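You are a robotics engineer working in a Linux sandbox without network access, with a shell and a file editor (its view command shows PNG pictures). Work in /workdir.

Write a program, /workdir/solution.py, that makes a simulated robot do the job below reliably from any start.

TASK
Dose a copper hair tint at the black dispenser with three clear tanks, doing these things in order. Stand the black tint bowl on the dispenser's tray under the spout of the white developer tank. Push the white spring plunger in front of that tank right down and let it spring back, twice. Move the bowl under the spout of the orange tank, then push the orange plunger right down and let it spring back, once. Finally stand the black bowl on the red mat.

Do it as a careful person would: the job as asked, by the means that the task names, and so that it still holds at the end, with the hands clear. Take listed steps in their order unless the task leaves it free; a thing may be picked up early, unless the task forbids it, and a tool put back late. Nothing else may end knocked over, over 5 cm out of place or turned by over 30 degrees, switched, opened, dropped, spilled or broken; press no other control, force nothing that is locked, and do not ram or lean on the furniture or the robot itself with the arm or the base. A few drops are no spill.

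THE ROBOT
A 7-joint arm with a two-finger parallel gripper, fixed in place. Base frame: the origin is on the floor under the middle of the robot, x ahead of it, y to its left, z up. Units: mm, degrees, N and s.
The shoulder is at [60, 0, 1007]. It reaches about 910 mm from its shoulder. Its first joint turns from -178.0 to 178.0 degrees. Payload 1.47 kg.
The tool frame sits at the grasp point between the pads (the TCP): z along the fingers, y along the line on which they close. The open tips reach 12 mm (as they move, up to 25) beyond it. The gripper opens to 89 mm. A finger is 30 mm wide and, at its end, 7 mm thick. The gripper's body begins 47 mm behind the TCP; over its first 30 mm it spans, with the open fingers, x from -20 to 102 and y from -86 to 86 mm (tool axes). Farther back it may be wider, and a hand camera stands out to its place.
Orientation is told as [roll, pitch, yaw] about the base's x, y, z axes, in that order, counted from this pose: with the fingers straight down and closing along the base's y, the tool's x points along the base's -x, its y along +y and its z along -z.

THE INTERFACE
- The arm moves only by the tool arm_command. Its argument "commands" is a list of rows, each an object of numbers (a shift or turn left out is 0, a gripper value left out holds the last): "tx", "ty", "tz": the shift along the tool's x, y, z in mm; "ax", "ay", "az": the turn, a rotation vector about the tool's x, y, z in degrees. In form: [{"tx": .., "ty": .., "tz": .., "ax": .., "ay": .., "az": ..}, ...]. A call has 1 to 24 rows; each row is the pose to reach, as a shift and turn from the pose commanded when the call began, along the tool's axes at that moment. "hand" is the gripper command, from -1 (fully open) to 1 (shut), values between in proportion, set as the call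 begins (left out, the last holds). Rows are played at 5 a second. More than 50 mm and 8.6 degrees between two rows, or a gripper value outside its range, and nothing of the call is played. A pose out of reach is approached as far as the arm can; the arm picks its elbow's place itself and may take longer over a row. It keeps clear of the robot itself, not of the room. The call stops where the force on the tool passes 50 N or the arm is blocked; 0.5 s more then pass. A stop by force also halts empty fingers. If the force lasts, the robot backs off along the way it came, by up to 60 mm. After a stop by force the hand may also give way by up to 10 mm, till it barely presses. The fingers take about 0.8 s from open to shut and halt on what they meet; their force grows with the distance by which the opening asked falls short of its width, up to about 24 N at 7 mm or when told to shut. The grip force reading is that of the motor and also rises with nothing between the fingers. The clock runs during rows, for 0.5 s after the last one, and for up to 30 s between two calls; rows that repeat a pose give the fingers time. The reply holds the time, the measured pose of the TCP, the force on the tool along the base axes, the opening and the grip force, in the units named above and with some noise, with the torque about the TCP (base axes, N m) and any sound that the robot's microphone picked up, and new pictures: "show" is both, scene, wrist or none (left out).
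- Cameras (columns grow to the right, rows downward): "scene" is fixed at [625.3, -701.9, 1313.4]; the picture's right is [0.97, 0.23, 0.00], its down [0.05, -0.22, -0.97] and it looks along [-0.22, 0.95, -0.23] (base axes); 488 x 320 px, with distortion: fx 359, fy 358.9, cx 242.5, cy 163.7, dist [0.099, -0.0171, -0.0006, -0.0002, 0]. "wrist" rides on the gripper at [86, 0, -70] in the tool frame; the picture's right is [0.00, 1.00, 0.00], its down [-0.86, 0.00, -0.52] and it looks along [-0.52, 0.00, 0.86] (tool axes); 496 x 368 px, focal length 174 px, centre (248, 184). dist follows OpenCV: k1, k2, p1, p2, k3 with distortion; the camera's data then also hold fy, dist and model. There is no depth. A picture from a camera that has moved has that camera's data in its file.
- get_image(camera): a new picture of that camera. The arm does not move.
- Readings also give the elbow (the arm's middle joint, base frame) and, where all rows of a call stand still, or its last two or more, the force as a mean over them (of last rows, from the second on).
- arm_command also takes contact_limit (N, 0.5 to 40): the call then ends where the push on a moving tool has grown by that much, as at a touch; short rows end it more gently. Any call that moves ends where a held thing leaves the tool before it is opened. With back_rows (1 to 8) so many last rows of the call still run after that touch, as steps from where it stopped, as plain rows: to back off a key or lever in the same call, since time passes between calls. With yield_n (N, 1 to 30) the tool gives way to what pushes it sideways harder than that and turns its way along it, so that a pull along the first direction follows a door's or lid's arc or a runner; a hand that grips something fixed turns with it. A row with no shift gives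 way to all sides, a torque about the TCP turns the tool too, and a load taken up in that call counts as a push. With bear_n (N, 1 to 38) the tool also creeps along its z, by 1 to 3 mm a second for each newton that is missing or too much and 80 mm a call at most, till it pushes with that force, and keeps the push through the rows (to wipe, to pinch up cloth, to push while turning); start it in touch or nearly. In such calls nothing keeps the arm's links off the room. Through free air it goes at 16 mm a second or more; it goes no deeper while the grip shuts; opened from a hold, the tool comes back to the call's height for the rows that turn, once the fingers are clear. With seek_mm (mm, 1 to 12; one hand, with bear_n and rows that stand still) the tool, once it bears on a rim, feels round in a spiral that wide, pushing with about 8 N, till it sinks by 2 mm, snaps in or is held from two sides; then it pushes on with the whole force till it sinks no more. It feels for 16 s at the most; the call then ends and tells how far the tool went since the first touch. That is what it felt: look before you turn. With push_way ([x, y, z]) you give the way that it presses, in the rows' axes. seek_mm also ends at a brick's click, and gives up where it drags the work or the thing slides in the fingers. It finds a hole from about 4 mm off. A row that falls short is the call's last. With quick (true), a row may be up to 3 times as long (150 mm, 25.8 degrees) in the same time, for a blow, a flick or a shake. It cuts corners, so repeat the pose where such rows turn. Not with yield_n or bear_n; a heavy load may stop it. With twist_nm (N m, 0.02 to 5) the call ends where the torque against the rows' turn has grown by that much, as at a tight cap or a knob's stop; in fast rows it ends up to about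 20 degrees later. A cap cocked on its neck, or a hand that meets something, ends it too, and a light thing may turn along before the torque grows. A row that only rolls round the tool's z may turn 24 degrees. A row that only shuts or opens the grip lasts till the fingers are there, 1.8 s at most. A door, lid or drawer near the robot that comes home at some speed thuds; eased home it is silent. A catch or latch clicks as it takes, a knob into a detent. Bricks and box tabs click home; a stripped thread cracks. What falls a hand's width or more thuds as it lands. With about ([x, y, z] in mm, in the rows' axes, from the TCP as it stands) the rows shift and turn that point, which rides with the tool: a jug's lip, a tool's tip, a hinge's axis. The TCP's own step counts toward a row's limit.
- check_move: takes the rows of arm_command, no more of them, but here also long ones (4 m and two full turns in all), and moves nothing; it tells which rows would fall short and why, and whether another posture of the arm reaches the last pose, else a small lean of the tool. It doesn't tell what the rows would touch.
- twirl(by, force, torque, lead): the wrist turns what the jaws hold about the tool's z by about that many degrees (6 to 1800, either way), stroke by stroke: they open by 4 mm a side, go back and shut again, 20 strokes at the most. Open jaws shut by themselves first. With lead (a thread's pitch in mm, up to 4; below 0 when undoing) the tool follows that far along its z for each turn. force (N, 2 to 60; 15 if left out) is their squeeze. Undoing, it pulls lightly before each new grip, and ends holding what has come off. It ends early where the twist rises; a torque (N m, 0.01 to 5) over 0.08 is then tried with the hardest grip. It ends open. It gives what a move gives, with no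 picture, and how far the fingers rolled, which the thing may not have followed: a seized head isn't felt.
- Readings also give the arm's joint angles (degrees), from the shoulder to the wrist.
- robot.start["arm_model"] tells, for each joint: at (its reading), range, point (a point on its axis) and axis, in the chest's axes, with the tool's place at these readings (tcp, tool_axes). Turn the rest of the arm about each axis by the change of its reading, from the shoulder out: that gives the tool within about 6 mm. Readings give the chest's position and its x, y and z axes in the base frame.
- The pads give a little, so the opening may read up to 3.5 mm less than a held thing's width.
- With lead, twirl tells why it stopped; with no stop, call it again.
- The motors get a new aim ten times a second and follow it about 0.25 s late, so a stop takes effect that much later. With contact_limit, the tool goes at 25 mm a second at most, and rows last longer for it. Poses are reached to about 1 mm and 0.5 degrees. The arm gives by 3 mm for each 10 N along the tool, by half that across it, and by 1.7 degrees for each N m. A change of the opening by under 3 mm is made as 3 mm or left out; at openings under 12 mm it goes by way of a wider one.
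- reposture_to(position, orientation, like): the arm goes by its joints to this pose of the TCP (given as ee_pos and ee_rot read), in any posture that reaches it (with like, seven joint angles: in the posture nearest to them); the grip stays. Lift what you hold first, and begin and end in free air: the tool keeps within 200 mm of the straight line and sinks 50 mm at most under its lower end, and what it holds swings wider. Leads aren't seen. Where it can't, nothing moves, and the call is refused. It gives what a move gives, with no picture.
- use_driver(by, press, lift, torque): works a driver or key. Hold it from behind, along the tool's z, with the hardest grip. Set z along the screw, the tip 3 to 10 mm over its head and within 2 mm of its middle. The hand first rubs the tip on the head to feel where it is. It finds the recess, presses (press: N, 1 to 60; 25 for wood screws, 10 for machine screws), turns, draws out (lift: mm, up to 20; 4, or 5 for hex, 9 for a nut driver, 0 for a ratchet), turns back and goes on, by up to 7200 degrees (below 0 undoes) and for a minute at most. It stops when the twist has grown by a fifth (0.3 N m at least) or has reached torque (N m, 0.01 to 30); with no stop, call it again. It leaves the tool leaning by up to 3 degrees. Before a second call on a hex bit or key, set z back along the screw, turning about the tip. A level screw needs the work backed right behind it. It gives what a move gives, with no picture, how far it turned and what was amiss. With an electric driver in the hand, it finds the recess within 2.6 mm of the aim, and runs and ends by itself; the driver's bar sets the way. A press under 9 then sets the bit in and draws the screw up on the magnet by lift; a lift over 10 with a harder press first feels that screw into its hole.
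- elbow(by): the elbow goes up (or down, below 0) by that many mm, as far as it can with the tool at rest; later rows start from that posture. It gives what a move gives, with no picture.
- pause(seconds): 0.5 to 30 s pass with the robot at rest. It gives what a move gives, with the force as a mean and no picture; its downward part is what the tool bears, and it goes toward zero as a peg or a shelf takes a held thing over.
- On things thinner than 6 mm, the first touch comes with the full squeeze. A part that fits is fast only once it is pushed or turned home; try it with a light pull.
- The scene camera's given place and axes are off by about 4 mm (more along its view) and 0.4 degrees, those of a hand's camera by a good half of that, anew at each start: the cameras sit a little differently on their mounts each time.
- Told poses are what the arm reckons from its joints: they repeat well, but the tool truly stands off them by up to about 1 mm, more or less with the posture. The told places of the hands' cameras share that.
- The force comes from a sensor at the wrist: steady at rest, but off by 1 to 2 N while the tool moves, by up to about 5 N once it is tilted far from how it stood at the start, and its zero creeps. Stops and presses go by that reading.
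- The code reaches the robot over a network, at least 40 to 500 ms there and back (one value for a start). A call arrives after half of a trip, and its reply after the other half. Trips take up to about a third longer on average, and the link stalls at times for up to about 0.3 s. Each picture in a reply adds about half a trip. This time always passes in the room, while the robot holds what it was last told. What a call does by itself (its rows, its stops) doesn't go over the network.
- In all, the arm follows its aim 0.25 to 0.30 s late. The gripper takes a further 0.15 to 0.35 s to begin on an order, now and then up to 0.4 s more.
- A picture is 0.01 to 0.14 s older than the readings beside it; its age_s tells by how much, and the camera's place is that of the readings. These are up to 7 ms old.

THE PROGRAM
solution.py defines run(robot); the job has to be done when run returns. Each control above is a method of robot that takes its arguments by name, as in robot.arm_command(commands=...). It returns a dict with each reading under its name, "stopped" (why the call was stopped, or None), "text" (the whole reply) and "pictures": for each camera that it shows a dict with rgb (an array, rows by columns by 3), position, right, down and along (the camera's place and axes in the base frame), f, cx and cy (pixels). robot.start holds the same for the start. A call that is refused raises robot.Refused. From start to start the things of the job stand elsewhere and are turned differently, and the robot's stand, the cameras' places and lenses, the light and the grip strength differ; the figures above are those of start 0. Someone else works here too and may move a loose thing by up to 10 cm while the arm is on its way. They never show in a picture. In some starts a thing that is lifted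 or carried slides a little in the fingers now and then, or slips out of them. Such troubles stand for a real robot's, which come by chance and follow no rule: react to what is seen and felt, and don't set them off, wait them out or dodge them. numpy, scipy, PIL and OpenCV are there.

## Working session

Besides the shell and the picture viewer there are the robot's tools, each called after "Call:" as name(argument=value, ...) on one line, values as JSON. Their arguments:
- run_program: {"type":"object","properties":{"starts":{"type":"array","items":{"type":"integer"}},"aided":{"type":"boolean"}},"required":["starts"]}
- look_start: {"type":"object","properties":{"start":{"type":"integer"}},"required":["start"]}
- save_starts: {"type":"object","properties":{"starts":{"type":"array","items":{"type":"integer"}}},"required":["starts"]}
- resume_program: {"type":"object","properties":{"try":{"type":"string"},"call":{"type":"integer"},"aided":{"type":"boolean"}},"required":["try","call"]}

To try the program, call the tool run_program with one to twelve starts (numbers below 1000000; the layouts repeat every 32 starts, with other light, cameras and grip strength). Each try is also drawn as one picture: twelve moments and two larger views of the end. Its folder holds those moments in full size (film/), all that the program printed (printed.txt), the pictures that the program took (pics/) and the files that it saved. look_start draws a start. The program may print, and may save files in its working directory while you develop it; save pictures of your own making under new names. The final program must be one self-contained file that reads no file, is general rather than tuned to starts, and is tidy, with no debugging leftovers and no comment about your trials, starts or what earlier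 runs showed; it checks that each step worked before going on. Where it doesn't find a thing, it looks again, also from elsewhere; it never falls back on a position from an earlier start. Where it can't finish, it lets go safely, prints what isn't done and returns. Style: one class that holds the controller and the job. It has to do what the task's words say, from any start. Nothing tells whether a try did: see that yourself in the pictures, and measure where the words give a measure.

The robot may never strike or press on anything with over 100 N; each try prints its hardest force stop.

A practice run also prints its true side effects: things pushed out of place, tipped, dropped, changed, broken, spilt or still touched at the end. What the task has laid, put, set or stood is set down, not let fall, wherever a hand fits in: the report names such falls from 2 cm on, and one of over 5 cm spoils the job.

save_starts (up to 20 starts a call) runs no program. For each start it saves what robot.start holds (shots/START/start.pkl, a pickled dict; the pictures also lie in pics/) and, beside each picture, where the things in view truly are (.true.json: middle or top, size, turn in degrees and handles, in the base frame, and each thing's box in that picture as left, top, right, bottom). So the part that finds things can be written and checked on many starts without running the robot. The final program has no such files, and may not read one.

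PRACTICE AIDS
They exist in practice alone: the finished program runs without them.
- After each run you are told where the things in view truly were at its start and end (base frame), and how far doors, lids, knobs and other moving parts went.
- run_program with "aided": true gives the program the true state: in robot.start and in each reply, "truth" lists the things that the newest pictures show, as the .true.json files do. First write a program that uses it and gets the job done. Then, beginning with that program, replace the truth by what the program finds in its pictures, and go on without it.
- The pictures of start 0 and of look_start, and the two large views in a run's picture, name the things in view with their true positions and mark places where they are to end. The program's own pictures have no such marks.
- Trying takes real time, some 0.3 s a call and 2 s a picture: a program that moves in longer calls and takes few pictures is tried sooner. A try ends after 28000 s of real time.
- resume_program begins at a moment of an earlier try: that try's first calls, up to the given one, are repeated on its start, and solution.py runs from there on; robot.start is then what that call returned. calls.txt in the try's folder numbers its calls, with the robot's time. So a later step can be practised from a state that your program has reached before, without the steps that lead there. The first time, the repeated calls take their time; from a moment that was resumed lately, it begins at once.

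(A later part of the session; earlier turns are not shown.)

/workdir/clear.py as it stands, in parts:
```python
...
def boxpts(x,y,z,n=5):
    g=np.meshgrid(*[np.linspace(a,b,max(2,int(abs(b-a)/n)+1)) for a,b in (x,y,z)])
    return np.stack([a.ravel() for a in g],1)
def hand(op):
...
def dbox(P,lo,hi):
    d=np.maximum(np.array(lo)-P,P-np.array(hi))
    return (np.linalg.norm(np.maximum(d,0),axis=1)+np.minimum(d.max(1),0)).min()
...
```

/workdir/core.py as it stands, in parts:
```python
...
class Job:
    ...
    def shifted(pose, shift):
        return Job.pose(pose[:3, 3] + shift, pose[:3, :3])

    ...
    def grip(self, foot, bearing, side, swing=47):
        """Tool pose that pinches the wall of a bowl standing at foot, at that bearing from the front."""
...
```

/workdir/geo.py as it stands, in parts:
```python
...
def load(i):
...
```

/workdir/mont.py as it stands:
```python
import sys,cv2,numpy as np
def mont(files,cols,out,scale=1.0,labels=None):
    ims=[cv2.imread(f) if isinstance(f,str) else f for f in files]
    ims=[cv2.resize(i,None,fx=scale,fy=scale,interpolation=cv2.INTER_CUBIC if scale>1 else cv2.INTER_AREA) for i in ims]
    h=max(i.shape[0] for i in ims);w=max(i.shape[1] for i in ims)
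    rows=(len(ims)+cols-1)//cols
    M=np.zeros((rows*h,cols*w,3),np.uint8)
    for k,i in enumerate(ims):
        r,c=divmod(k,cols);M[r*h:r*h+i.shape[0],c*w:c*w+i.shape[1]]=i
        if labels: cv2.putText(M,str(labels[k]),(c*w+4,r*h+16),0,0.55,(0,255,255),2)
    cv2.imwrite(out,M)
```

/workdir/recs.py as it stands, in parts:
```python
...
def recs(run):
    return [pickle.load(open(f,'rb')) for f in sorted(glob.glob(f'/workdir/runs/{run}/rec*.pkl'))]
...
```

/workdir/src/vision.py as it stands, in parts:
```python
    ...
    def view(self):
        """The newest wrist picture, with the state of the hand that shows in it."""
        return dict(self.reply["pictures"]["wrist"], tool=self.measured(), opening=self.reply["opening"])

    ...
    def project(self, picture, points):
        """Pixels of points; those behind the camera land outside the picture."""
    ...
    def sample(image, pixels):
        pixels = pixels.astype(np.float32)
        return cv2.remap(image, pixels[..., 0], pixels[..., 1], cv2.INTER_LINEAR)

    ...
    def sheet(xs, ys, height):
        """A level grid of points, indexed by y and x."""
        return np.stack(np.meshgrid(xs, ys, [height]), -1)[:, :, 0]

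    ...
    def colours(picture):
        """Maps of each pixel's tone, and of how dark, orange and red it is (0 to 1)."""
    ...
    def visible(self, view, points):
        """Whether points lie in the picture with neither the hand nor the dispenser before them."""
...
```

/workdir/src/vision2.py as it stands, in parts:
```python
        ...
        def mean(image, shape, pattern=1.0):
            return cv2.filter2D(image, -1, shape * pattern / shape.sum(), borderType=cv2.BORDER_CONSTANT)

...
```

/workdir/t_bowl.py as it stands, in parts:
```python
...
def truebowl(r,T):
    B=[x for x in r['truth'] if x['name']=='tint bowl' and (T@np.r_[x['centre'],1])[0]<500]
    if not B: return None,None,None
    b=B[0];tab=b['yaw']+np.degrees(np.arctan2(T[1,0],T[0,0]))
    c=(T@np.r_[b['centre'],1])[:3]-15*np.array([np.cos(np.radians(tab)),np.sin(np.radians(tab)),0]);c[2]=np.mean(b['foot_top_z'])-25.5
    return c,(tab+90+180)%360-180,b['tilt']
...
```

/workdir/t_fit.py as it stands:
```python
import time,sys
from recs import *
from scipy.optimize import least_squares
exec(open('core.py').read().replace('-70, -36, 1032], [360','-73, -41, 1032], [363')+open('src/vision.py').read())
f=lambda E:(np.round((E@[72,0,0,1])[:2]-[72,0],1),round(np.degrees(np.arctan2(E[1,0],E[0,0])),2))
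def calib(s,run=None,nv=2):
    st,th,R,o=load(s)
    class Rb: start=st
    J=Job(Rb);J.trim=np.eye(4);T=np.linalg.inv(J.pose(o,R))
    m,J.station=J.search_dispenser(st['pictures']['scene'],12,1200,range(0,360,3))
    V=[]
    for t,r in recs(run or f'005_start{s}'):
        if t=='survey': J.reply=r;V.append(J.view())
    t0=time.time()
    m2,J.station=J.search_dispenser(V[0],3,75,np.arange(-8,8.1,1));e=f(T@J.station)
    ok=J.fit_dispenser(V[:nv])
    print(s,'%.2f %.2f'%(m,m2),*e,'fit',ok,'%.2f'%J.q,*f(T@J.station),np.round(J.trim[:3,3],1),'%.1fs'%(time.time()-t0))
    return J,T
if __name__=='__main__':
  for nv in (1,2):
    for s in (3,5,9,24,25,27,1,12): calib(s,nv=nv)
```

View /workdir/v/a.png

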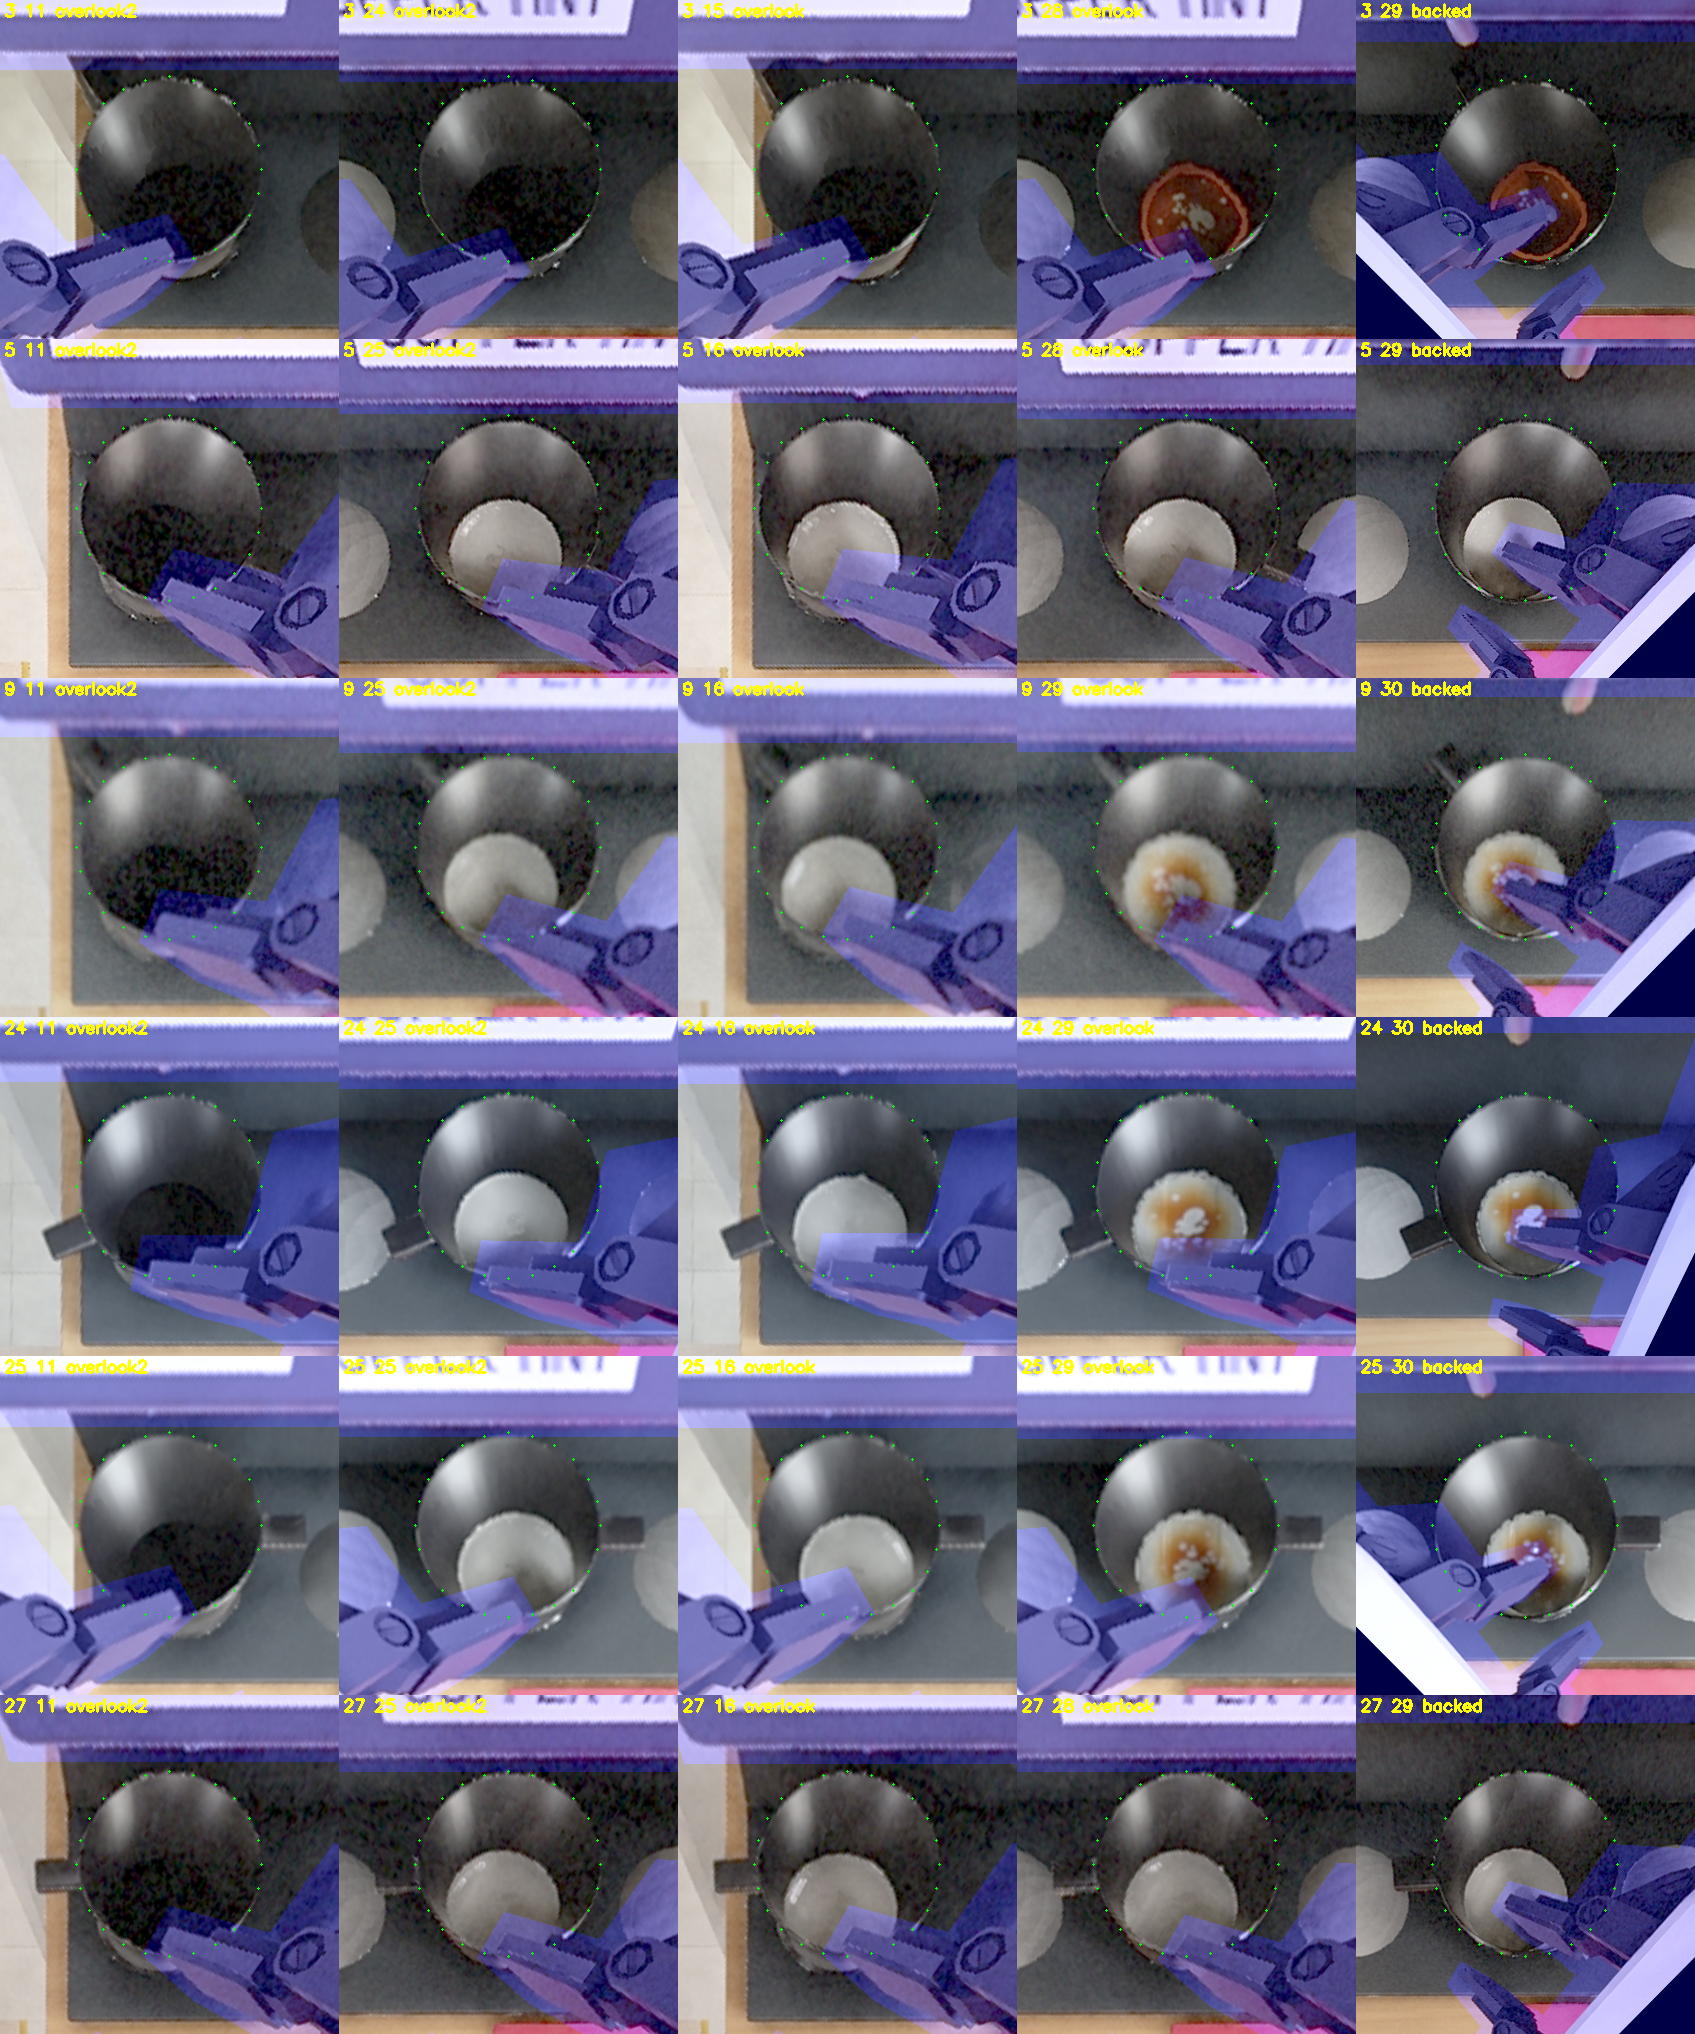

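```bash
cd /workdir && cat > t_cache.py <<'E'
from t_bowl import *
D=[]
for s in (3,5,9,24,25,27,12):
    J,T=calib(s)
    for k,(t,r) in enumerate(recs(f'005_start{s}')[:17 if s==12 else 99]):
        c,tab,tilt=truebowl(r,T)
        if c is None or t not in('survey','overlook','overlook2','backed','backed2'): continue
        J.reply=r;v=J.view();c=(np.linalg.inv(T@J.station)@np.r_[c,1])[:3]
        D.append(dict(s=s,k=k,t=t,v=v,c=c,tab=tab,station=J.station,trim=J.trim))
pickle.dump(D,open('views.pkl','wb'))
E
python t_cache.py >/dev/null
cat > t_ring.py <<'E'
from t_bowl import *
from scipy.signal import fftconvolve
D=[d for d in pickle.load(open('views.pkl','rb')) if d['c'][1]>-80]
class Rb: start=load(0)[0]
J=t_fit.Job(Rb)
xs=np.arange(-160.,400,2);ys=np.arange(-200.,110,2)
for d in D:
    J.station,J.trim=d['station'],d['trim'];P=J.sheet(xs,ys,892+50)
    d['px']=J.project(d['v'],P);d['seen']=cv2.erode(J.visible(d['v'],P).astype(np.float32),np.ones((3,3)))
    m=J.colours(d['v']);d['tone']=J.sample(m['tone'],d['px']);d['dark']=J.sample(m['dark'],d['px'])
x,y=np.meshgrid(*[2*np.arange(-34,35)]*2);rad,ang=np.hypot(x,y),np.arctan2(y,x)
def ev(sig,c,H,R,w,nms=0,floor=.25):
    out=[]
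    ring=np.exp(-((rad-R)/w)**2);ring/=ring.sum()
    for d in D:
        tone=cv2.GaussianBlur(d['tone'],(0,0),sig) if sig else d['tone']
        g=cv2.Sobel(tone,-1,1,0)+1j*cv2.Sobel(tone,-1,0,1);m=abs(g);u=g/(m+1e-9)
        if nms:
            st=m**2/(cv2.GaussianBlur(m**2,(0,0),nms)+c*c);st=np.minimum(st,2)/2*d['seen']
        else: st=d['seen']*m*m/(m*m+c*c)
        s=sum(fftconvolve(st*u**k,ring*np.exp(-1j*k*ang),'same').real for k in H)/len(H)
        s/=(1-floor)*fftconvolve(d['seen'],ring,'same')+floor
        s*=((ys>-130)&(ys<40))[:,None]
        dist=np.hypot(xs-d['c'][0],(ys-d['c'][1])[:,None])
        out.append((s[dist<6].max(),s[dist>20].max()))
    o=np.array(out)
    print(sig,c,H,R,w,nms,'true min %.2f med %.2f false max %.2f med %.2f ratio min %.2f'%(o[:,0].min(),np.median(o[:,0]),o[:,1].max(),np.median(o[:,1]),(o[:,0]/o[:,1]).min()))
ev(0,.1,(2,),59.5,2.5)
for H in ((2,4),(2,4,6,8),(4,6,8,10,12)):
    for c in (.03,.1): ev(0,c,H,58.5,2)
for R in (57.5,59.5): ev(0,.05,(2,4,6,8),R,2)
for nms in (1.5,2.5,4):
    for c in (.03,.08): ev(0,c,(2,4,6,8),58.5,1.7,nms)
ev(.7,.03,(2,4,6,8),58.5,1.7,2.5)
E
python t_ring.py
```

```text
0 0.1 (2,) 59.5 2.5 0 true min 0.46 med 0.56 false max 0.49 med 0.39 ratio min 1.14
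0 0.03 (2, 4) 58.5 2 0 true min 0.38 med 0.54 false max 0.46 med 0.34 ratio min 1.02
0 0.1 (2, 4) 58.5 2 0 true min 0.37 med 0.51 false max 0.38 med 0.31 ratio min 1.01
0 0.03 (2, 4, 6, 8) 58.5 2 0 true min 0.26 med 0.40 false max 0.30 med 0.22 ratio min 1.04
0 0.1 (2, 4, 6, 8) 58.5 2 0 true min 0.25 med 0.39 false max 0.31 med 0.20 ratio min 0.94
0 0.03 (4, 6, 8, 10, 12) 58.5 2 0 true min 0.12 med 0.26 false max 0.26 med 0.13 ratio min 0.71
0 0.1 (4, 6, 8, 10, 12) 58.5 2 0 true min 0.12 med 0.25 false max 0.26 med 0.12 ratio min 0.72
0 0.05 (2, 4, 6, 8) 57.5 2 0 true min 0.24 med 0.37 false max 0.32 med 0.22 ratio min 0.92
0 0.05 (2, 4, 6, 8) 59.5 2 0 true min 0.26 med 0.41 false max 0.30 med 0.21 ratio min 1.10
0 0.03 (2, 4, 6, 8) 58.5 1.7 1.5 true min 0.22 med 0.33 false max 0.24 med 0.16 ratio min 1.09
0 0.08 (2, 4, 6, 8) 58.5 1.7 1.5 true min 0.20 med 0.32 false max 0.23 med 0.16 ratio min 1.01
0 0.03 (2, 4, 6, 8) 58.5 1.7 2.5 true min 0.24 med 0.36 false max 0.27 med 0.17 ratio min 1.10
0 0.08 (2, 4, 6, 8) 58.5 1.7 2.5 true min 0.23 med 0.35 false max 0.27 med 0.17 ratio min 1.03
0 0.03 (2, 4, 6, 8) 58.5 1.7 4 true min 0.24 med 0.37 false max 0.29 med 0.17 ratio min 1.04
0 0.08 (2, 4, 6, 8) 58.5 1.7 4 true min 0.23 med 0.36 false max 0.29 med 0.17 ratio min 0.98
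0.7 0.03 (2, 4, 6, 8) 58.5 1.7 2.5 true min 0.25 med 0.38 false max 0.30 med 0.18 ratio min 1.02
```

```bash
cd /workdir && cat > t_ring2.py <<'E'
exec(open('t_ring.py').read().split("ev(0,.1,(2,)")[0])
from mont import mont
import time
def score(d,N=18,c=.02,R=59,band=7,pw=1,floor=.25,off=1.3,top=2.0,wd=1.3):
    dx,dy=cv2.Sobel(d['tone'],-1,1,0),cv2.Sobel(d['tone'],-1,0,1)
    dx*=d['seen'];dy*=d['seen'];en=dx*dx+dy*dy
    f=lambda im,k:cv2.filter2D(im,-1,k.astype(np.float32),borderType=cv2.BORDER_CONSTANT)
    tot=0;vis=0
    for a in np.arange(N)*2*np.pi/N:
        sec=np.clip(1.25-abs((ang-a+np.pi)%(2*np.pi)-np.pi)/(2*np.pi/N)*1.25,0,1)
        co=0
        for r in (R-off,R+off):
            k=sec*np.exp(-((rad-r)/wd)**2);k/=k.sum()
            co=co+(f(dx,k*np.cos(ang))+f(dy,k*np.sin(ang)))**2
        k=sec*(abs(rad-R)<band);k/=k.sum()
        v=f(d['seen'],k)
        tot=tot+np.minimum(co/(f(en,k)+c*c)/top,1)**pw*v;vis=vis+v
    return tot/((1-floor)*vis+floor*N)*((ys>-130)&(ys<40))[:,None]
def ev2(show=False,**k):
    out=[];ims=[];lab=[];t0=time.time()
    for d in D:
        s=score(d,**k);dist=np.hypot(xs-d['c'][0],(ys-d['c'][1])[:,None])
        out.append((s[dist<6].max(),s[dist>20].max()))
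        if show:
            im=cv2.cvtColor(np.clip(d['tone']*330,0,255).astype(np.uint8),cv2.COLOR_GRAY2BGR);im[d['seen']==0,0]=150;im=cv2.resize(im,None,fx=2,fy=2)
            j,i=np.unravel_index((s*(dist>20)).argmax(),s.shape);cv2.circle(im,(2*int(i),2*int(j)),59,(0,0,255),1)
            ims.append(im[::-1].copy());lab.append('%d %d %s %.2f %.2f'%(d['s'],d['k'],d['t'],*out[-1]))
    o=np.array(out)
    print(k,'true min %.2f med %.2f false max %.2f med %.2f ratio min %.2f'%(o[:,0].min(),np.median(o[:,0]),o[:,1].max(),np.median(o[:,1]),(o[:,0]/o[:,1]).min()),'%.2fs'%((time.time()-t0)/len(D)))
    if show:
        w=np.argsort(o[:,0]/o[:,1])[:9];mont([ims[i] for i in w],3,'v/a.png',1,[lab[i] for i in w])
if __name__=='__main__':
  ev2(show=True)
  ev2(N=12);ev2(N=12,c=.05);ev2(N=12,top=1);ev2(N=12,top=3);ev2(N=8);ev2(N=12,R=58);ev2(N=12,band=10)
E
python t_ring2.py
```

```text
{} true min 0.57 med 0.73 false max 0.60 med 0.52 ratio min 1.03 0.29s
{'N': 12} true min 0.55 med 0.70 false max 0.57 med 0.49 ratio min 1.03 0.18s
{'N': 12, 'c': 0.05} true min 0.55 med 0.69 false max 0.55 med 0.48 ratio min 1.12 0.18s
{'N': 12, 'top': 1} true min 0.69 med 0.82 false max 0.83 med 0.74 ratio min 0.89 0.18s
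{'N': 12, 'top': 3} true min 0.46 med 0.58 false max 0.47 med 0.38 ratio min 1.15 0.20s
{'N': 8} true min 0.50 med 0.65 false max 0.54 med 0.47 ratio min 1.06 0.13s
{'N': 12, 'R': 58} true min 0.52 med 0.67 false max 0.58 med 0.50 ratio min 1.02 0.18s
{'N': 12, 'band': 10} true min 0.58 med 0.73 false max 0.59 med 0.51 ratio min 1.09 0.19s
```

View /workdir/v/a.png

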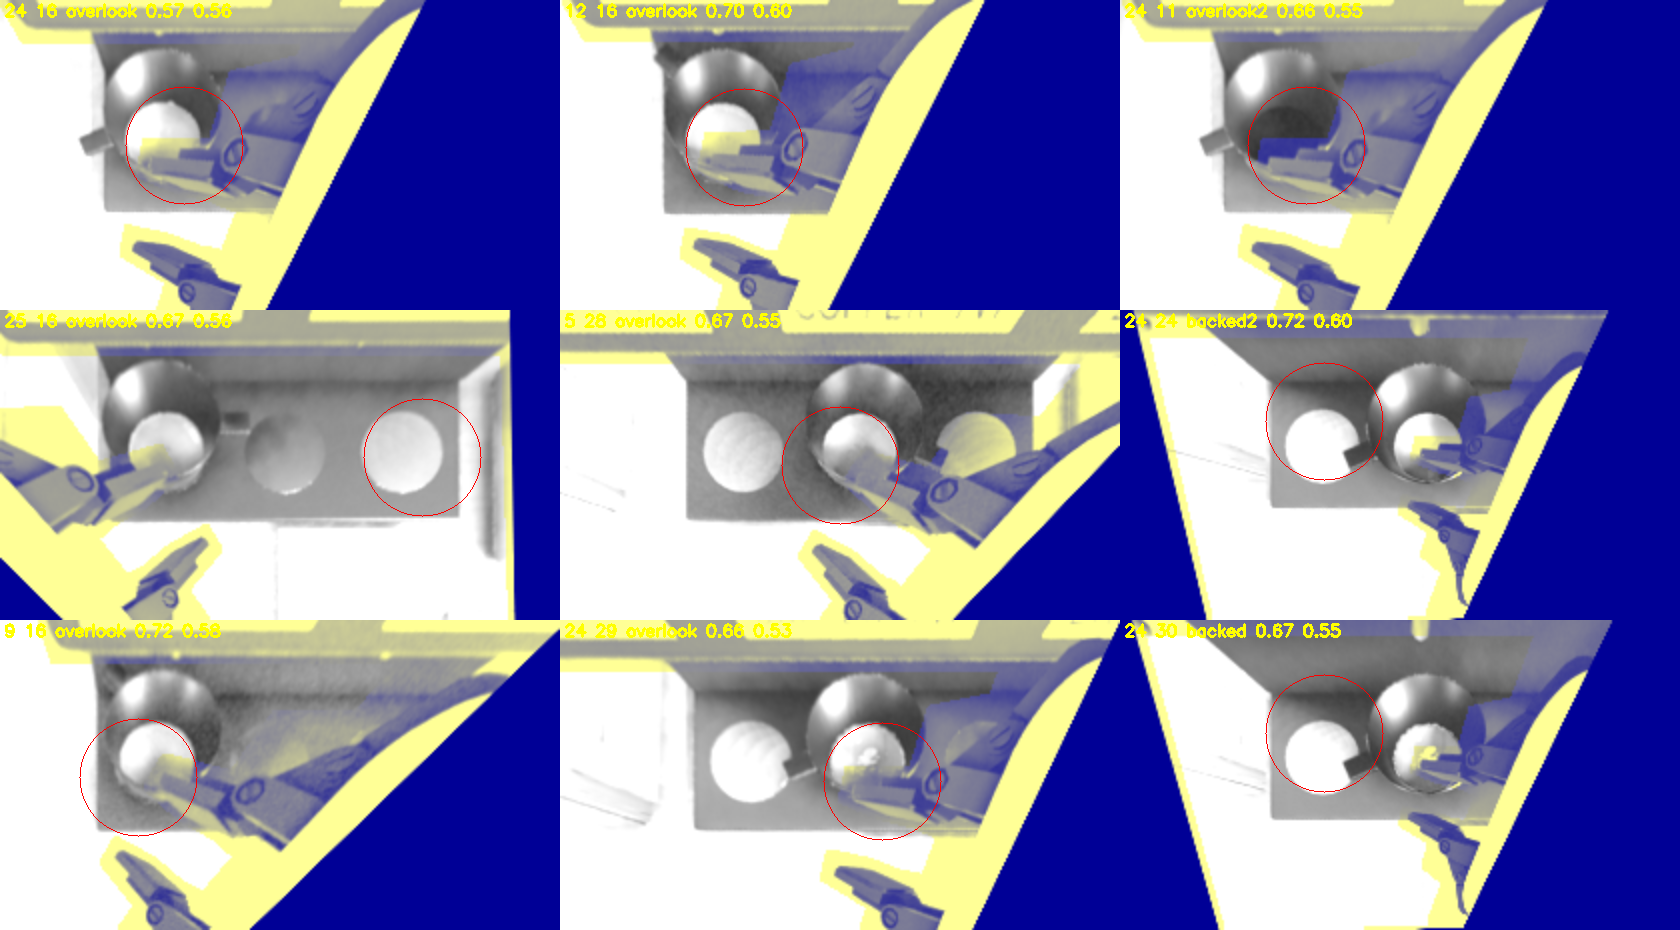

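```bash
cd /workdir && cat > t_ring3.py <<'E'
exec(open('t_ring.py').read().split("ev(0,.1,(2,)")[0])
import time
def sectors(d,N=12,c=.04,R=59,band=8,off=1.3,wd=1.3):
    dx,dy=cv2.Sobel(d['tone'],-1,1,0),cv2.Sobel(d['tone'],-1,0,1)
    dx*=d['seen'];dy*=d['seen'];en=dx*dx+dy*dy
    f=lambda im,k:cv2.filter2D(im,-1,k.astype(np.float32),borderType=cv2.BORDER_CONSTANT)
    S=[];V=[]
    for a in np.arange(N)*2*np.pi/N:
        sec=np.clip(1.25-abs((ang-a+np.pi)%(2*np.pi)-np.pi)/(2*np.pi/N)*1.25,0,1)
        co=0
        for r in (R-off,R+off):
            k=sec*np.exp(-((rad-r)/wd)**2);k/=k.sum()
            co=co+(f(dx,k*np.cos(ang))+f(dy,k*np.sin(ang)))**2
        k=sec*(abs(rad-R)<band);k/=k.sum()
        V.append(f(d['seen'],k));S.append(co/(f(en,k)+c*c))
    return np.array(S),np.array(V)
def simple(d,N=12,c=.06,R=59,H=(2,4),w=2):
    g=cv2.Sobel(d['tone'],-1,1,0)+1j*cv2.Sobel(d['tone'],-1,0,1);m=abs(g);u=g/(m+1e-9);st=d['seen']*m*m/(m*m+c*c)
    f=lambda im,k:cv2.filter2D(np.float32(im),-1,k.astype(np.float32),borderType=cv2.BORDER_CONSTANT)
    S=[];V=[]
    for a in np.arange(N)*2*np.pi/N:
        sec=np.clip(1.25-abs((ang-a+np.pi)%(2*np.pi)-np.pi)/(2*np.pi/N)*1.25,0,1)
        k=sec*np.exp(-((rad-R)/w)**2);k/=k.sum()
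        S.append(np.maximum(0,sum(f((st*u**h).real,k*np.cos(h*ang))+f((st*u**h).imag,k*np.sin(h*ang)) for h in H)/len(H))*3);V.append(f(d['seen'],k))
    return np.array(S),np.array(V)
for fn,kw in ((sectors,{}),(sectors,dict(N=8)),(sectors,dict(R=59.5,band=10)),(simple,{})):
    SV=[fn(d,**kw) for d in D];print(fn.__name__,kw)
    for top,neutral,n,pw in ((3,.25,1,1),(3,.25,2,1),(3,.25,3,1),(3,.25,3,.5),(3,.25,4,.5),(2,.3,3,1),(2,.3,4,1),(4,.2,3,.5),(3,.1,3,.5)):
        out=[]
        for d,(S,V) in zip(D,SV):
            s=np.minimum(S/top,1)*V+neutral*(1-V);s=np.maximum(s,0)
            s=(np.prod([np.roll(s,k,0) for k in range(n)],0)**pw).mean(0)*((ys>-130)&(ys<40))[:,None]
            dist=np.hypot(xs-d['c'][0],(ys-d['c'][1])[:,None]);out.append((s[dist<6].max(),s[dist>20].max()))
        o=np.array(out)
        print('  ',top,neutral,n,pw,'true min %.2f med %.2f false max %.2f med %.2f ratio min %.2f med %.2f'%(o[:,0].min(),np.median(o[:,0]),o[:,1].max(),np.median(o[:,1]),(o[:,0]/o[:,1]).min(),np.median(o[:,0]/o[:,1])))
E
python t_ring3.py
```

```text
sectors {}
   3 0.25 1 1 true min 0.44 med 0.54 false max 0.47 med 0.38 ratio min 1.12 med 1.44
   3 0.25 2 1 true min 0.22 med 0.34 false max 0.22 med 0.17 ratio min 1.29 med 2.00
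   3 0.25 3 1 true min 0.09 med 0.22 false max 0.11 med 0.06 ratio min 1.11 med 3.57
   3 0.25 3 0.5 true min 0.25 med 0.37 false max 0.24 med 0.19 ratio min 1.19 med 1.95
   3 0.25 4 0.5 true min 0.16 med 0.26 false max 0.14 med 0.11 ratio min 1.20 med 2.46
   2 0.3 3 1 true min 0.20 med 0.31 false max 0.20 med 0.13 ratio min 1.14 med 2.50
   2 0.3 4 1 true min 0.11 med 0.21 false max 0.11 med 0.05 ratio min 1.26 med 3.72
   4 0.2 3 0.5 true min 0.17 med 0.30 false max 0.18 med 0.13 ratio min 1.10 med 2.16
   3 0.1 3 0.5 true min 0.22 med 0.32 false max 0.23 med 0.16 ratio min 1.17 med 2.04
sectors {'N': 8}
   3 0.25 1 1 true min 0.39 med 0.51 false max 0.41 med 0.37 ratio min 1.06 med 1.43
   3 0.25 2 1 true min 0.15 med 0.28 false max 0.17 med 0.13 ratio min 1.24 med 2.20
   3 0.25 3 1 true min 0.05 med 0.14 false max 0.05 med 0.03 ratio min 1.79 med 3.95
   3 0.25 3 0.5 true min 0.19 med 0.31 false max 0.21 med 0.17 ratio min 1.08 med 1.89
   3 0.25 4 0.5 true min 0.08 med 0.20 false max 0.12 med 0.09 ratio min 0.88 med 2.31
   2 0.3 3 1 true min 0.12 med 0.25 false max 0.14 med 0.08 ratio min 1.62 med 3.30
   2 0.3 4 1 true min 0.03 med 0.13 false max 0.06 med 0.03 ratio min 0.81 med 4.64
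   4 0.2 3 0.5 true min 0.12 med 0.22 false max 0.14 med 0.11 ratio min 0.99 med 1.97
   3 0.1 3 0.5 true min 0.16 med 0.26 false max 0.17 med 0.12 ratio min 1.23 med 2.13
sectors {'R': 59.5, 'band': 10}
   3 0.25 1 1 true min 0.44 med 0.58 false max 0.48 med 0.39 ratio min 1.09 med 1.48
   3 0.25 2 1 true min 0.23 med 0.37 false max 0.22 med 0.19 ratio min 1.22 med 2.01
   3 0.25 3 1 true min 0.12 med 0.24 false max 0.12 med 0.07 ratio min 1.30 med 3.27
   3 0.25 3 0.5 true min 0.26 med 0.39 false max 0.25 med 0.20 ratio min 1.24 med 1.98
   3 0.25 4 0.5 true min 0.17 med 0.28 false max 0.15 med 0.11 ratio min 1.28 med 2.57
   2 0.3 3 1 true min 0.20 med 0.32 false max 0.21 med 0.14 ratio min 1.06 med 2.48
   2 0.3 4 1 true min 0.12 med 0.22 false max 0.11 med 0.06 ratio min 1.20 med 3.35
   4 0.2 3 0.5 true min 0.19 med 0.32 false max 0.21 med 0.15 ratio min 1.12 med 2.07
   3 0.1 3 0.5 true min 0.23 med 0.35 false max 0.23 med 0.17 ratio min 1.21 med 2.02
simple {}
   3 0.25 1 1 true min 0.36 med 0.47 false max 0.39 med 0.32 ratio min 1.10 med 1.45
   3 0.25 2 1 true min 0.16 med 0.25 false max 0.16 med 0.12 ratio min 1.26 med 2.01
   3 0.25 3 1 true min 0.06 med 0.13 false max 0.07 med 0.04 ratio min 1.75 med 3.02
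   3 0.25 3 0.5 true min 0.22 med 0.31 false max 0.23 med 0.16 ratio min 1.24 med 1.90
   3 0.25 4 0.5 true min 0.13 med 0.21 false max 0.14 med 0.09 ratio min 1.34 med 2.47
   2 0.3 3 1 true min 0.19 med 0.33 false max 0.20 med 0.11 ratio min 1.52 med 3.02
   2 0.3 4 1 true min 0.11 med 0.23 false max 0.12 med 0.04 ratio min 1.51 med 4.95
   4 0.2 3 0.5 true min 0.14 med 0.21 false max 0.15 med 0.11 ratio min 1.23 med 1.86
   3 0.1 3 0.5 true min 0.17 med 0.27 false max 0.19 med 0.12 ratio min 1.34 med 2.36
```

```bash
cd /workdir && cat > t_ring4.py <<'E'
exec(open('t_ring.py').read().split("ev(0,.1,(2,)")[0])
import time
from scipy.ndimage import uniform_filter1d
def marks(d,sig=.8,c=.05,R=59,k=3,neutral=.2):
    dx,dy=cv2.Sobel(d['tone'],-1,1,0),cv2.Sobel(d['tone'],-1,0,1)
    b=lambda im:cv2.GaussianBlur(im*d['seen'],(0,0),sig)
    E=b(dx*dx+dy*dy)+c*c;ev,od=b(dx*dx-dy*dy)/E,b(2*dx*dy)/E
    M=[]
    for a in np.radians(np.arange(0,360,5)):
        fit=np.where(d['seen']>0,np.maximum(0,ev*float(np.cos(2*a))+od*float(np.sin(2*a)))**k,neutral)
        M.append(cv2.warpAffine(fit,np.array([[1,0,-R/2*np.cos(a)],[0,1,-R/2*np.sin(a)]]),fit.shape[::-1]))
    return np.array(M)
for kw in ({},dict(k=8),dict(k=8,c=.02),dict(k=8,c=.02,sig=.5),dict(k=4,c=.03,sig=1.2),dict(k=16,c=.015,sig=.7),dict(k=8,c=.02,R=58),dict(k=8,c=.02,neutral=.1)):
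    t0=time.time();res={}
    for d in D:
        M=marks(d,**kw);A=uniform_filter1d(M,6,axis=0,mode='wrap');dist=np.hypot(xs-d['c'][0],(ys-d['c'][1])[:,None])
        for name,s in (('1',A),('3',A*np.roll(A,6,0)*np.roll(A,-6,0)),('3w',A*np.roll(A,9,0)*np.roll(A,-9,0)),('2',A*np.roll(A,14,0))):
            s=s.mean(0)*((ys>-130)&(ys<40))[:,None];res.setdefault(name,[]).append((s[dist<6].max(),s[dist>20].max()))
    print(kw,'%.2f'%((time.time()-t0)/len(D)))
    for n,o in res.items():
        o=np.array(o);print('  ',n,'true min %.3f med %.3f false max %.3f med %.3f ratio min %.2f med %.2f'%(o[:,0].min(),np.median(o[:,0]),o[:,1].max(),np.median(o[:,1]),(o[:,0]/o[:,1]).min(),np.median(o[:,0]/o[:,1])))
E
python t_ring4.py
```

```text
{} 0.07
   1 true min 0.389 med 0.495 false max 0.397 med 0.336 ratio min 1.15 med 1.46
   3 true min 0.074 med 0.150 false max 0.062 med 0.047 ratio min 1.76 med 3.11
   3w true min 0.060 med 0.121 false max 0.050 med 0.033 ratio min 1.57 med 3.53
   2 true min 0.164 med 0.239 false max 0.147 med 0.114 ratio min 1.22 med 2.02
{'k': 8} 0.07
   1 true min 0.244 med 0.346 false max 0.292 med 0.241 ratio min 0.91 med 1.40
   3 true min 0.016 med 0.062 false max 0.031 med 0.014 ratio min 0.88 med 3.44
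   3w true min 0.011 med 0.042 false max 0.022 med 0.009 ratio min 0.81 med 3.69
   2 true min 0.064 med 0.121 false max 0.078 med 0.051 ratio min 0.97 med 2.27
{'k': 8, 'c': 0.02} 0.07
   1 true min 0.265 med 0.371 false max 0.308 med 0.260 ratio min 1.04 med 1.43
   3 true min 0.020 med 0.071 false max 0.035 med 0.017 ratio min 1.15 med 3.64
   3w true min 0.014 med 0.052 false max 0.024 med 0.011 ratio min 0.99 med 3.87
   2 true min 0.073 med 0.136 false max 0.097 med 0.062 ratio min 0.93 med 2.14
{'k': 8, 'c': 0.02, 'sig': 0.5} 0.08
   1 true min 0.311 med 0.419 false max 0.314 med 0.265 ratio min 1.13 med 1.58
   3 true min 0.035 med 0.098 false max 0.034 med 0.019 ratio min 1.56 med 4.38
   3w true min 0.029 med 0.074 false max 0.027 med 0.014 ratio min 1.81 med 4.60
   2 true min 0.101 med 0.170 false max 0.099 med 0.066 ratio min 1.14 med 2.53
{'k': 4, 'c': 0.03, 'sig': 1.2} 0.08
   1 true min 0.329 med 0.427 false max 0.393 med 0.316 ratio min 0.99 med 1.34
   3 true min 0.038 med 0.105 false max 0.064 med 0.043 ratio min 0.71 med 2.41
   3w true min 0.027 med 0.080 false max 0.045 med 0.029 ratio min 0.77 med 2.61
   2 true min 0.104 med 0.181 false max 0.151 med 0.100 ratio min 0.94 med 1.71
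{'k': 16, 'c': 0.015, 'sig': 0.7} 0.08
   1 true min 0.187 med 0.292 false max 0.270 med 0.210 ratio min 0.84 med 1.34
   3 true min 0.006 med 0.032 false max 0.022 med 0.009 ratio min 0.62 med 3.45
   3w true min 0.006 med 0.025 false max 0.015 med 0.008 ratio min 0.50 med 2.71
   2 true min 0.035 med 0.082 false max 0.067 med 0.043 ratio min 0.79 med 1.88
{'k': 8, 'c': 0.02, 'R': 58} 0.08
   1 true min 0.241 med 0.359 false max 0.313 med 0.261 ratio min 0.93 med 1.38
   3 true min 0.017 med 0.069 false max 0.038 med 0.017 ratio min 0.87 med 3.23
   3w true min 0.014 med 0.050 false max 0.025 med 0.013 ratio min 0.95 med 3.40
   2 true min 0.063 med 0.130 false max 0.099 med 0.065 ratio min 0.83 med 1.94
{'k': 8, 'c': 0.02, 'neutral': 0.1} 0.08
   1 true min 0.245 med 0.344 false max 0.305 med 0.221 ratio min 0.99 med 1.54
   3 true min 0.017 med 0.066 false max 0.026 med 0.014 ratio min 1.04 med 4.24
   3w true min 0.011 med 0.046 false max 0.018 med 0.008 ratio min 0.93 med 4.03
   2 true min 0.058 med 0.120 false max 0.084 med 0.055 ratio min 0.93 med 2.01
```

```bash
cd /workdir && sed -i 's/^for kw in (.*/for kw in (dict(k=3,sig=.5),dict(k=3,sig=.5,c=.025),dict(k=2,sig=.6,c=.03),dict(k=4,sig=.5,c=.025,neutral=.15),dict(k=4,sig=.5,c=.025,neutral=.15,R=59.7),dict(k=4,sig=.3,c=.025,neutral=.15),dict(k=3,sig=.6,c=.04,neutral=.15,R=59.5)):/; s/for name,s in ((.1.,A),/for name,s in (/; s/,(.2.,A\*np.roll(A,14,0))):/):/' t_ring4.py && python t_ring4.py
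```

```text
{'k': 3, 'sig': 0.5} 0.09
   3 true min 0.093 med 0.173 false max 0.067 med 0.043 ratio min 2.32 med 3.65
   3w true min 0.075 med 0.147 false max 0.057 med 0.031 ratio min 2.15 med 4.52
{'k': 3, 'sig': 0.5, 'c': 0.025} 0.09
   3 true min 0.107 med 0.187 false max 0.105 med 0.053 ratio min 1.65 med 3.52
   3w true min 0.091 med 0.165 false max 0.092 med 0.041 ratio min 1.43 med 3.68
{'k': 2, 'sig': 0.6, 'c': 0.03} 0.06
   3 true min 0.141 med 0.228 false max 0.137 med 0.078 ratio min 1.39 med 2.91
   3w true min 0.121 med 0.202 false max 0.120 med 0.060 ratio min 1.25 med 2.98
{'k': 4, 'sig': 0.5, 'c': 0.025, 'neutral': 0.15} 0.09
   3 true min 0.076 med 0.148 false max 0.072 med 0.036 ratio min 2.00 med 3.97
   3w true min 0.062 med 0.125 false max 0.062 med 0.028 ratio min 1.69 med 4.24
{'k': 4, 'sig': 0.5, 'c': 0.025, 'neutral': 0.15, 'R': 59.7} 0.09
   3 true min 0.068 med 0.152 false max 0.070 med 0.036 ratio min 1.87 med 3.94
   3w true min 0.058 med 0.122 false max 0.062 med 0.027 ratio min 1.80 med 4.16
{'k': 4, 'sig': 0.3, 'c': 0.025, 'neutral': 0.15} 0.08
   3 true min 0.091 med 0.174 false max 0.091 med 0.043 ratio min 2.05 med 3.88
   3w true min 0.069 med 0.146 false max 0.079 med 0.033 ratio min 1.98 med 4.42
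{'k': 3, 'sig': 0.6, 'c': 0.04, 'neutral': 0.15, 'R': 59.5} 0.08
   3 true min 0.081 med 0.165 false max 0.072 med 0.047 ratio min 1.94 med 3.72
   3w true min 0.069 med 0.133 false max 0.062 med 0.033 ratio min 1.99 med 4.00
```

```bash
cd /workdir && cat > t_clear.py <<'E'
import numpy as np,pickle
from clear import hand,dbox,boxpts
exec(open('core.py').read())
class Rb: start=pickle.load(open('shots/12/start.pkl','rb'))
J=Job(Rb);J.SLOPE=15
H=np.vstack([hand(34),boxpts((-7,7),(-67,67),(-55,-38),3)])
S=np.array([[0,12,8,19],[0,-12,8,19],[0,24,-22,20],[0,-24,-22,20],[0,57,-47,13],[0,-57,-47,13],[0, 28, -70, 25], [0, -28, -70, 25], [0, 22, -105, 31], [0, -22, -105, 31],
        [0, 10, -140, 39], [0, -10, -140, 39], [0, 0, -175, 50], [0, 0, -215, 48], [0, 0, -250, 55],[-42, 0, -101, 26], [86, 0, -78, 24]],float)
B=[((-73,-41,1032),(363,150,1077)),((-7,-7,1006),(297,7,1032))]
def sph(G,b):
    P=S[:,:3]@G[:3,:3].T+G[:3,3];d=np.linalg.norm(np.maximum(np.maximum(np.array(b[0])-P,P-np.array(b[1])),0),axis=1)-S[:,3];return d.min()
for sw in (48,55,62):
  for be in (15,22,30,38,45,52):
    G=J.grip([145,-5,892],be,1,sw);z=G[:3,2]
    path=[np.zeros(3),np.array([0,0,8.])]+[-k*z for k in (13,26,39,52)]+[-52*z+[0,-k,k/7.5] for k in (20,60)]
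    s=''
    for sh in path:
        P=H@G[:3,:3].T+G[:3,3]+sh
        s+=' %3.0f/%3.0f'%(dbox(P,*B[0]),sph(J.shifted(G,sh),B[0]))
    print(sw,be,s,' spout %.0f/%.0f'%(min(dbox(H@G[:3,:3].T+G[:3,3]+sh,*B[1]) for sh in path),min(sph(J.shifted(G,sh),B[1]) for sh in path)))
E
python t_clear.py
```

```text
48 15   10/  9   5/  6   9/ 11   6/  9   0/  6  -3/ -3  11/ 10  49/ 49  spout 8/7
48 22   14/ 16   9/ 12  14/ 15   6/ 14   6/  6   2/  1  17/ 18  57/ 57  spout 11/10
48 30   17/ 17  13/ 15  15/ 19  12/ 14   9/  9   9/  8  25/ 26  64/ 65  spout 14/14
48 38    8/ 10   8/ 10  16/ 18  15/ 16  14/ 13  14/ 15  32/ 33  71/ 73  spout 16/18
48 45    0/  4   0/  4   9/ 12  17/ 18  17/ 17  18/ 20  37/ 39  76/ 78  spout 18/20
48 52   -8/ -4  -8/ -4   1/  5  10/ 14  20/ 20  22/ 24  41/ 43  81/ 79  spout 20/22
55 15   14/ 13  10/  9  14/ 14  13/ 15   7/ 13   4/  6  15/ 14  50/ 49  spout 10/9
55 22   20/ 20  14/ 17  19/ 21  15/ 20  12/ 14   8/  9  22/ 22  58/ 58  spout 13/13
55 30   24/ 24  18/ 20  22/ 26  19/ 21  16/ 17  16/ 15  29/ 30  67/ 68  spout 16/17
55 38   18/ 19  18/ 19  25/ 27  23/ 23  21/ 21  21/ 21  37/ 38  74/ 76  spout 19/20
55 45   11/ 13  11/ 13  20/ 22  25/ 25  25/ 24  26/ 27  42/ 44  81/ 83  spout 22/23
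55 52    4/  7   4/  7  13/ 17  23/ 26  28/ 28  30/ 32  47/ 49  86/ 83  spout 24/26
62 15   20/ 19  15/ 14  19/ 19  19/ 19  17/ 20  12/ 16  21/ 21  52/ 51  spout 13/12
62 22   26/ 26  20/ 21  26/ 27  24/ 27  20/ 23  18/ 18  28/ 27  60/ 61  spout 16/16
62 30   30/ 30  24/ 26  30/ 32  27/ 29  25/ 25  24/ 23  35/ 36  69/ 71  spout 19/20
62 38   27/ 27  27/ 27  33/ 34  31/ 30  30/ 29  30/ 29  42/ 44  78/ 80  spout 22/23
62 45   21/ 23  21/ 23  31/ 32  33/ 32  33/ 32  34/ 35  48/ 50  85/ 87  spout 25/26
62 52   15/ 18  15/ 18  25/ 28  35/ 34  36/ 36  38/ 40  54/ 56  91/ 86  spout 27/29
```

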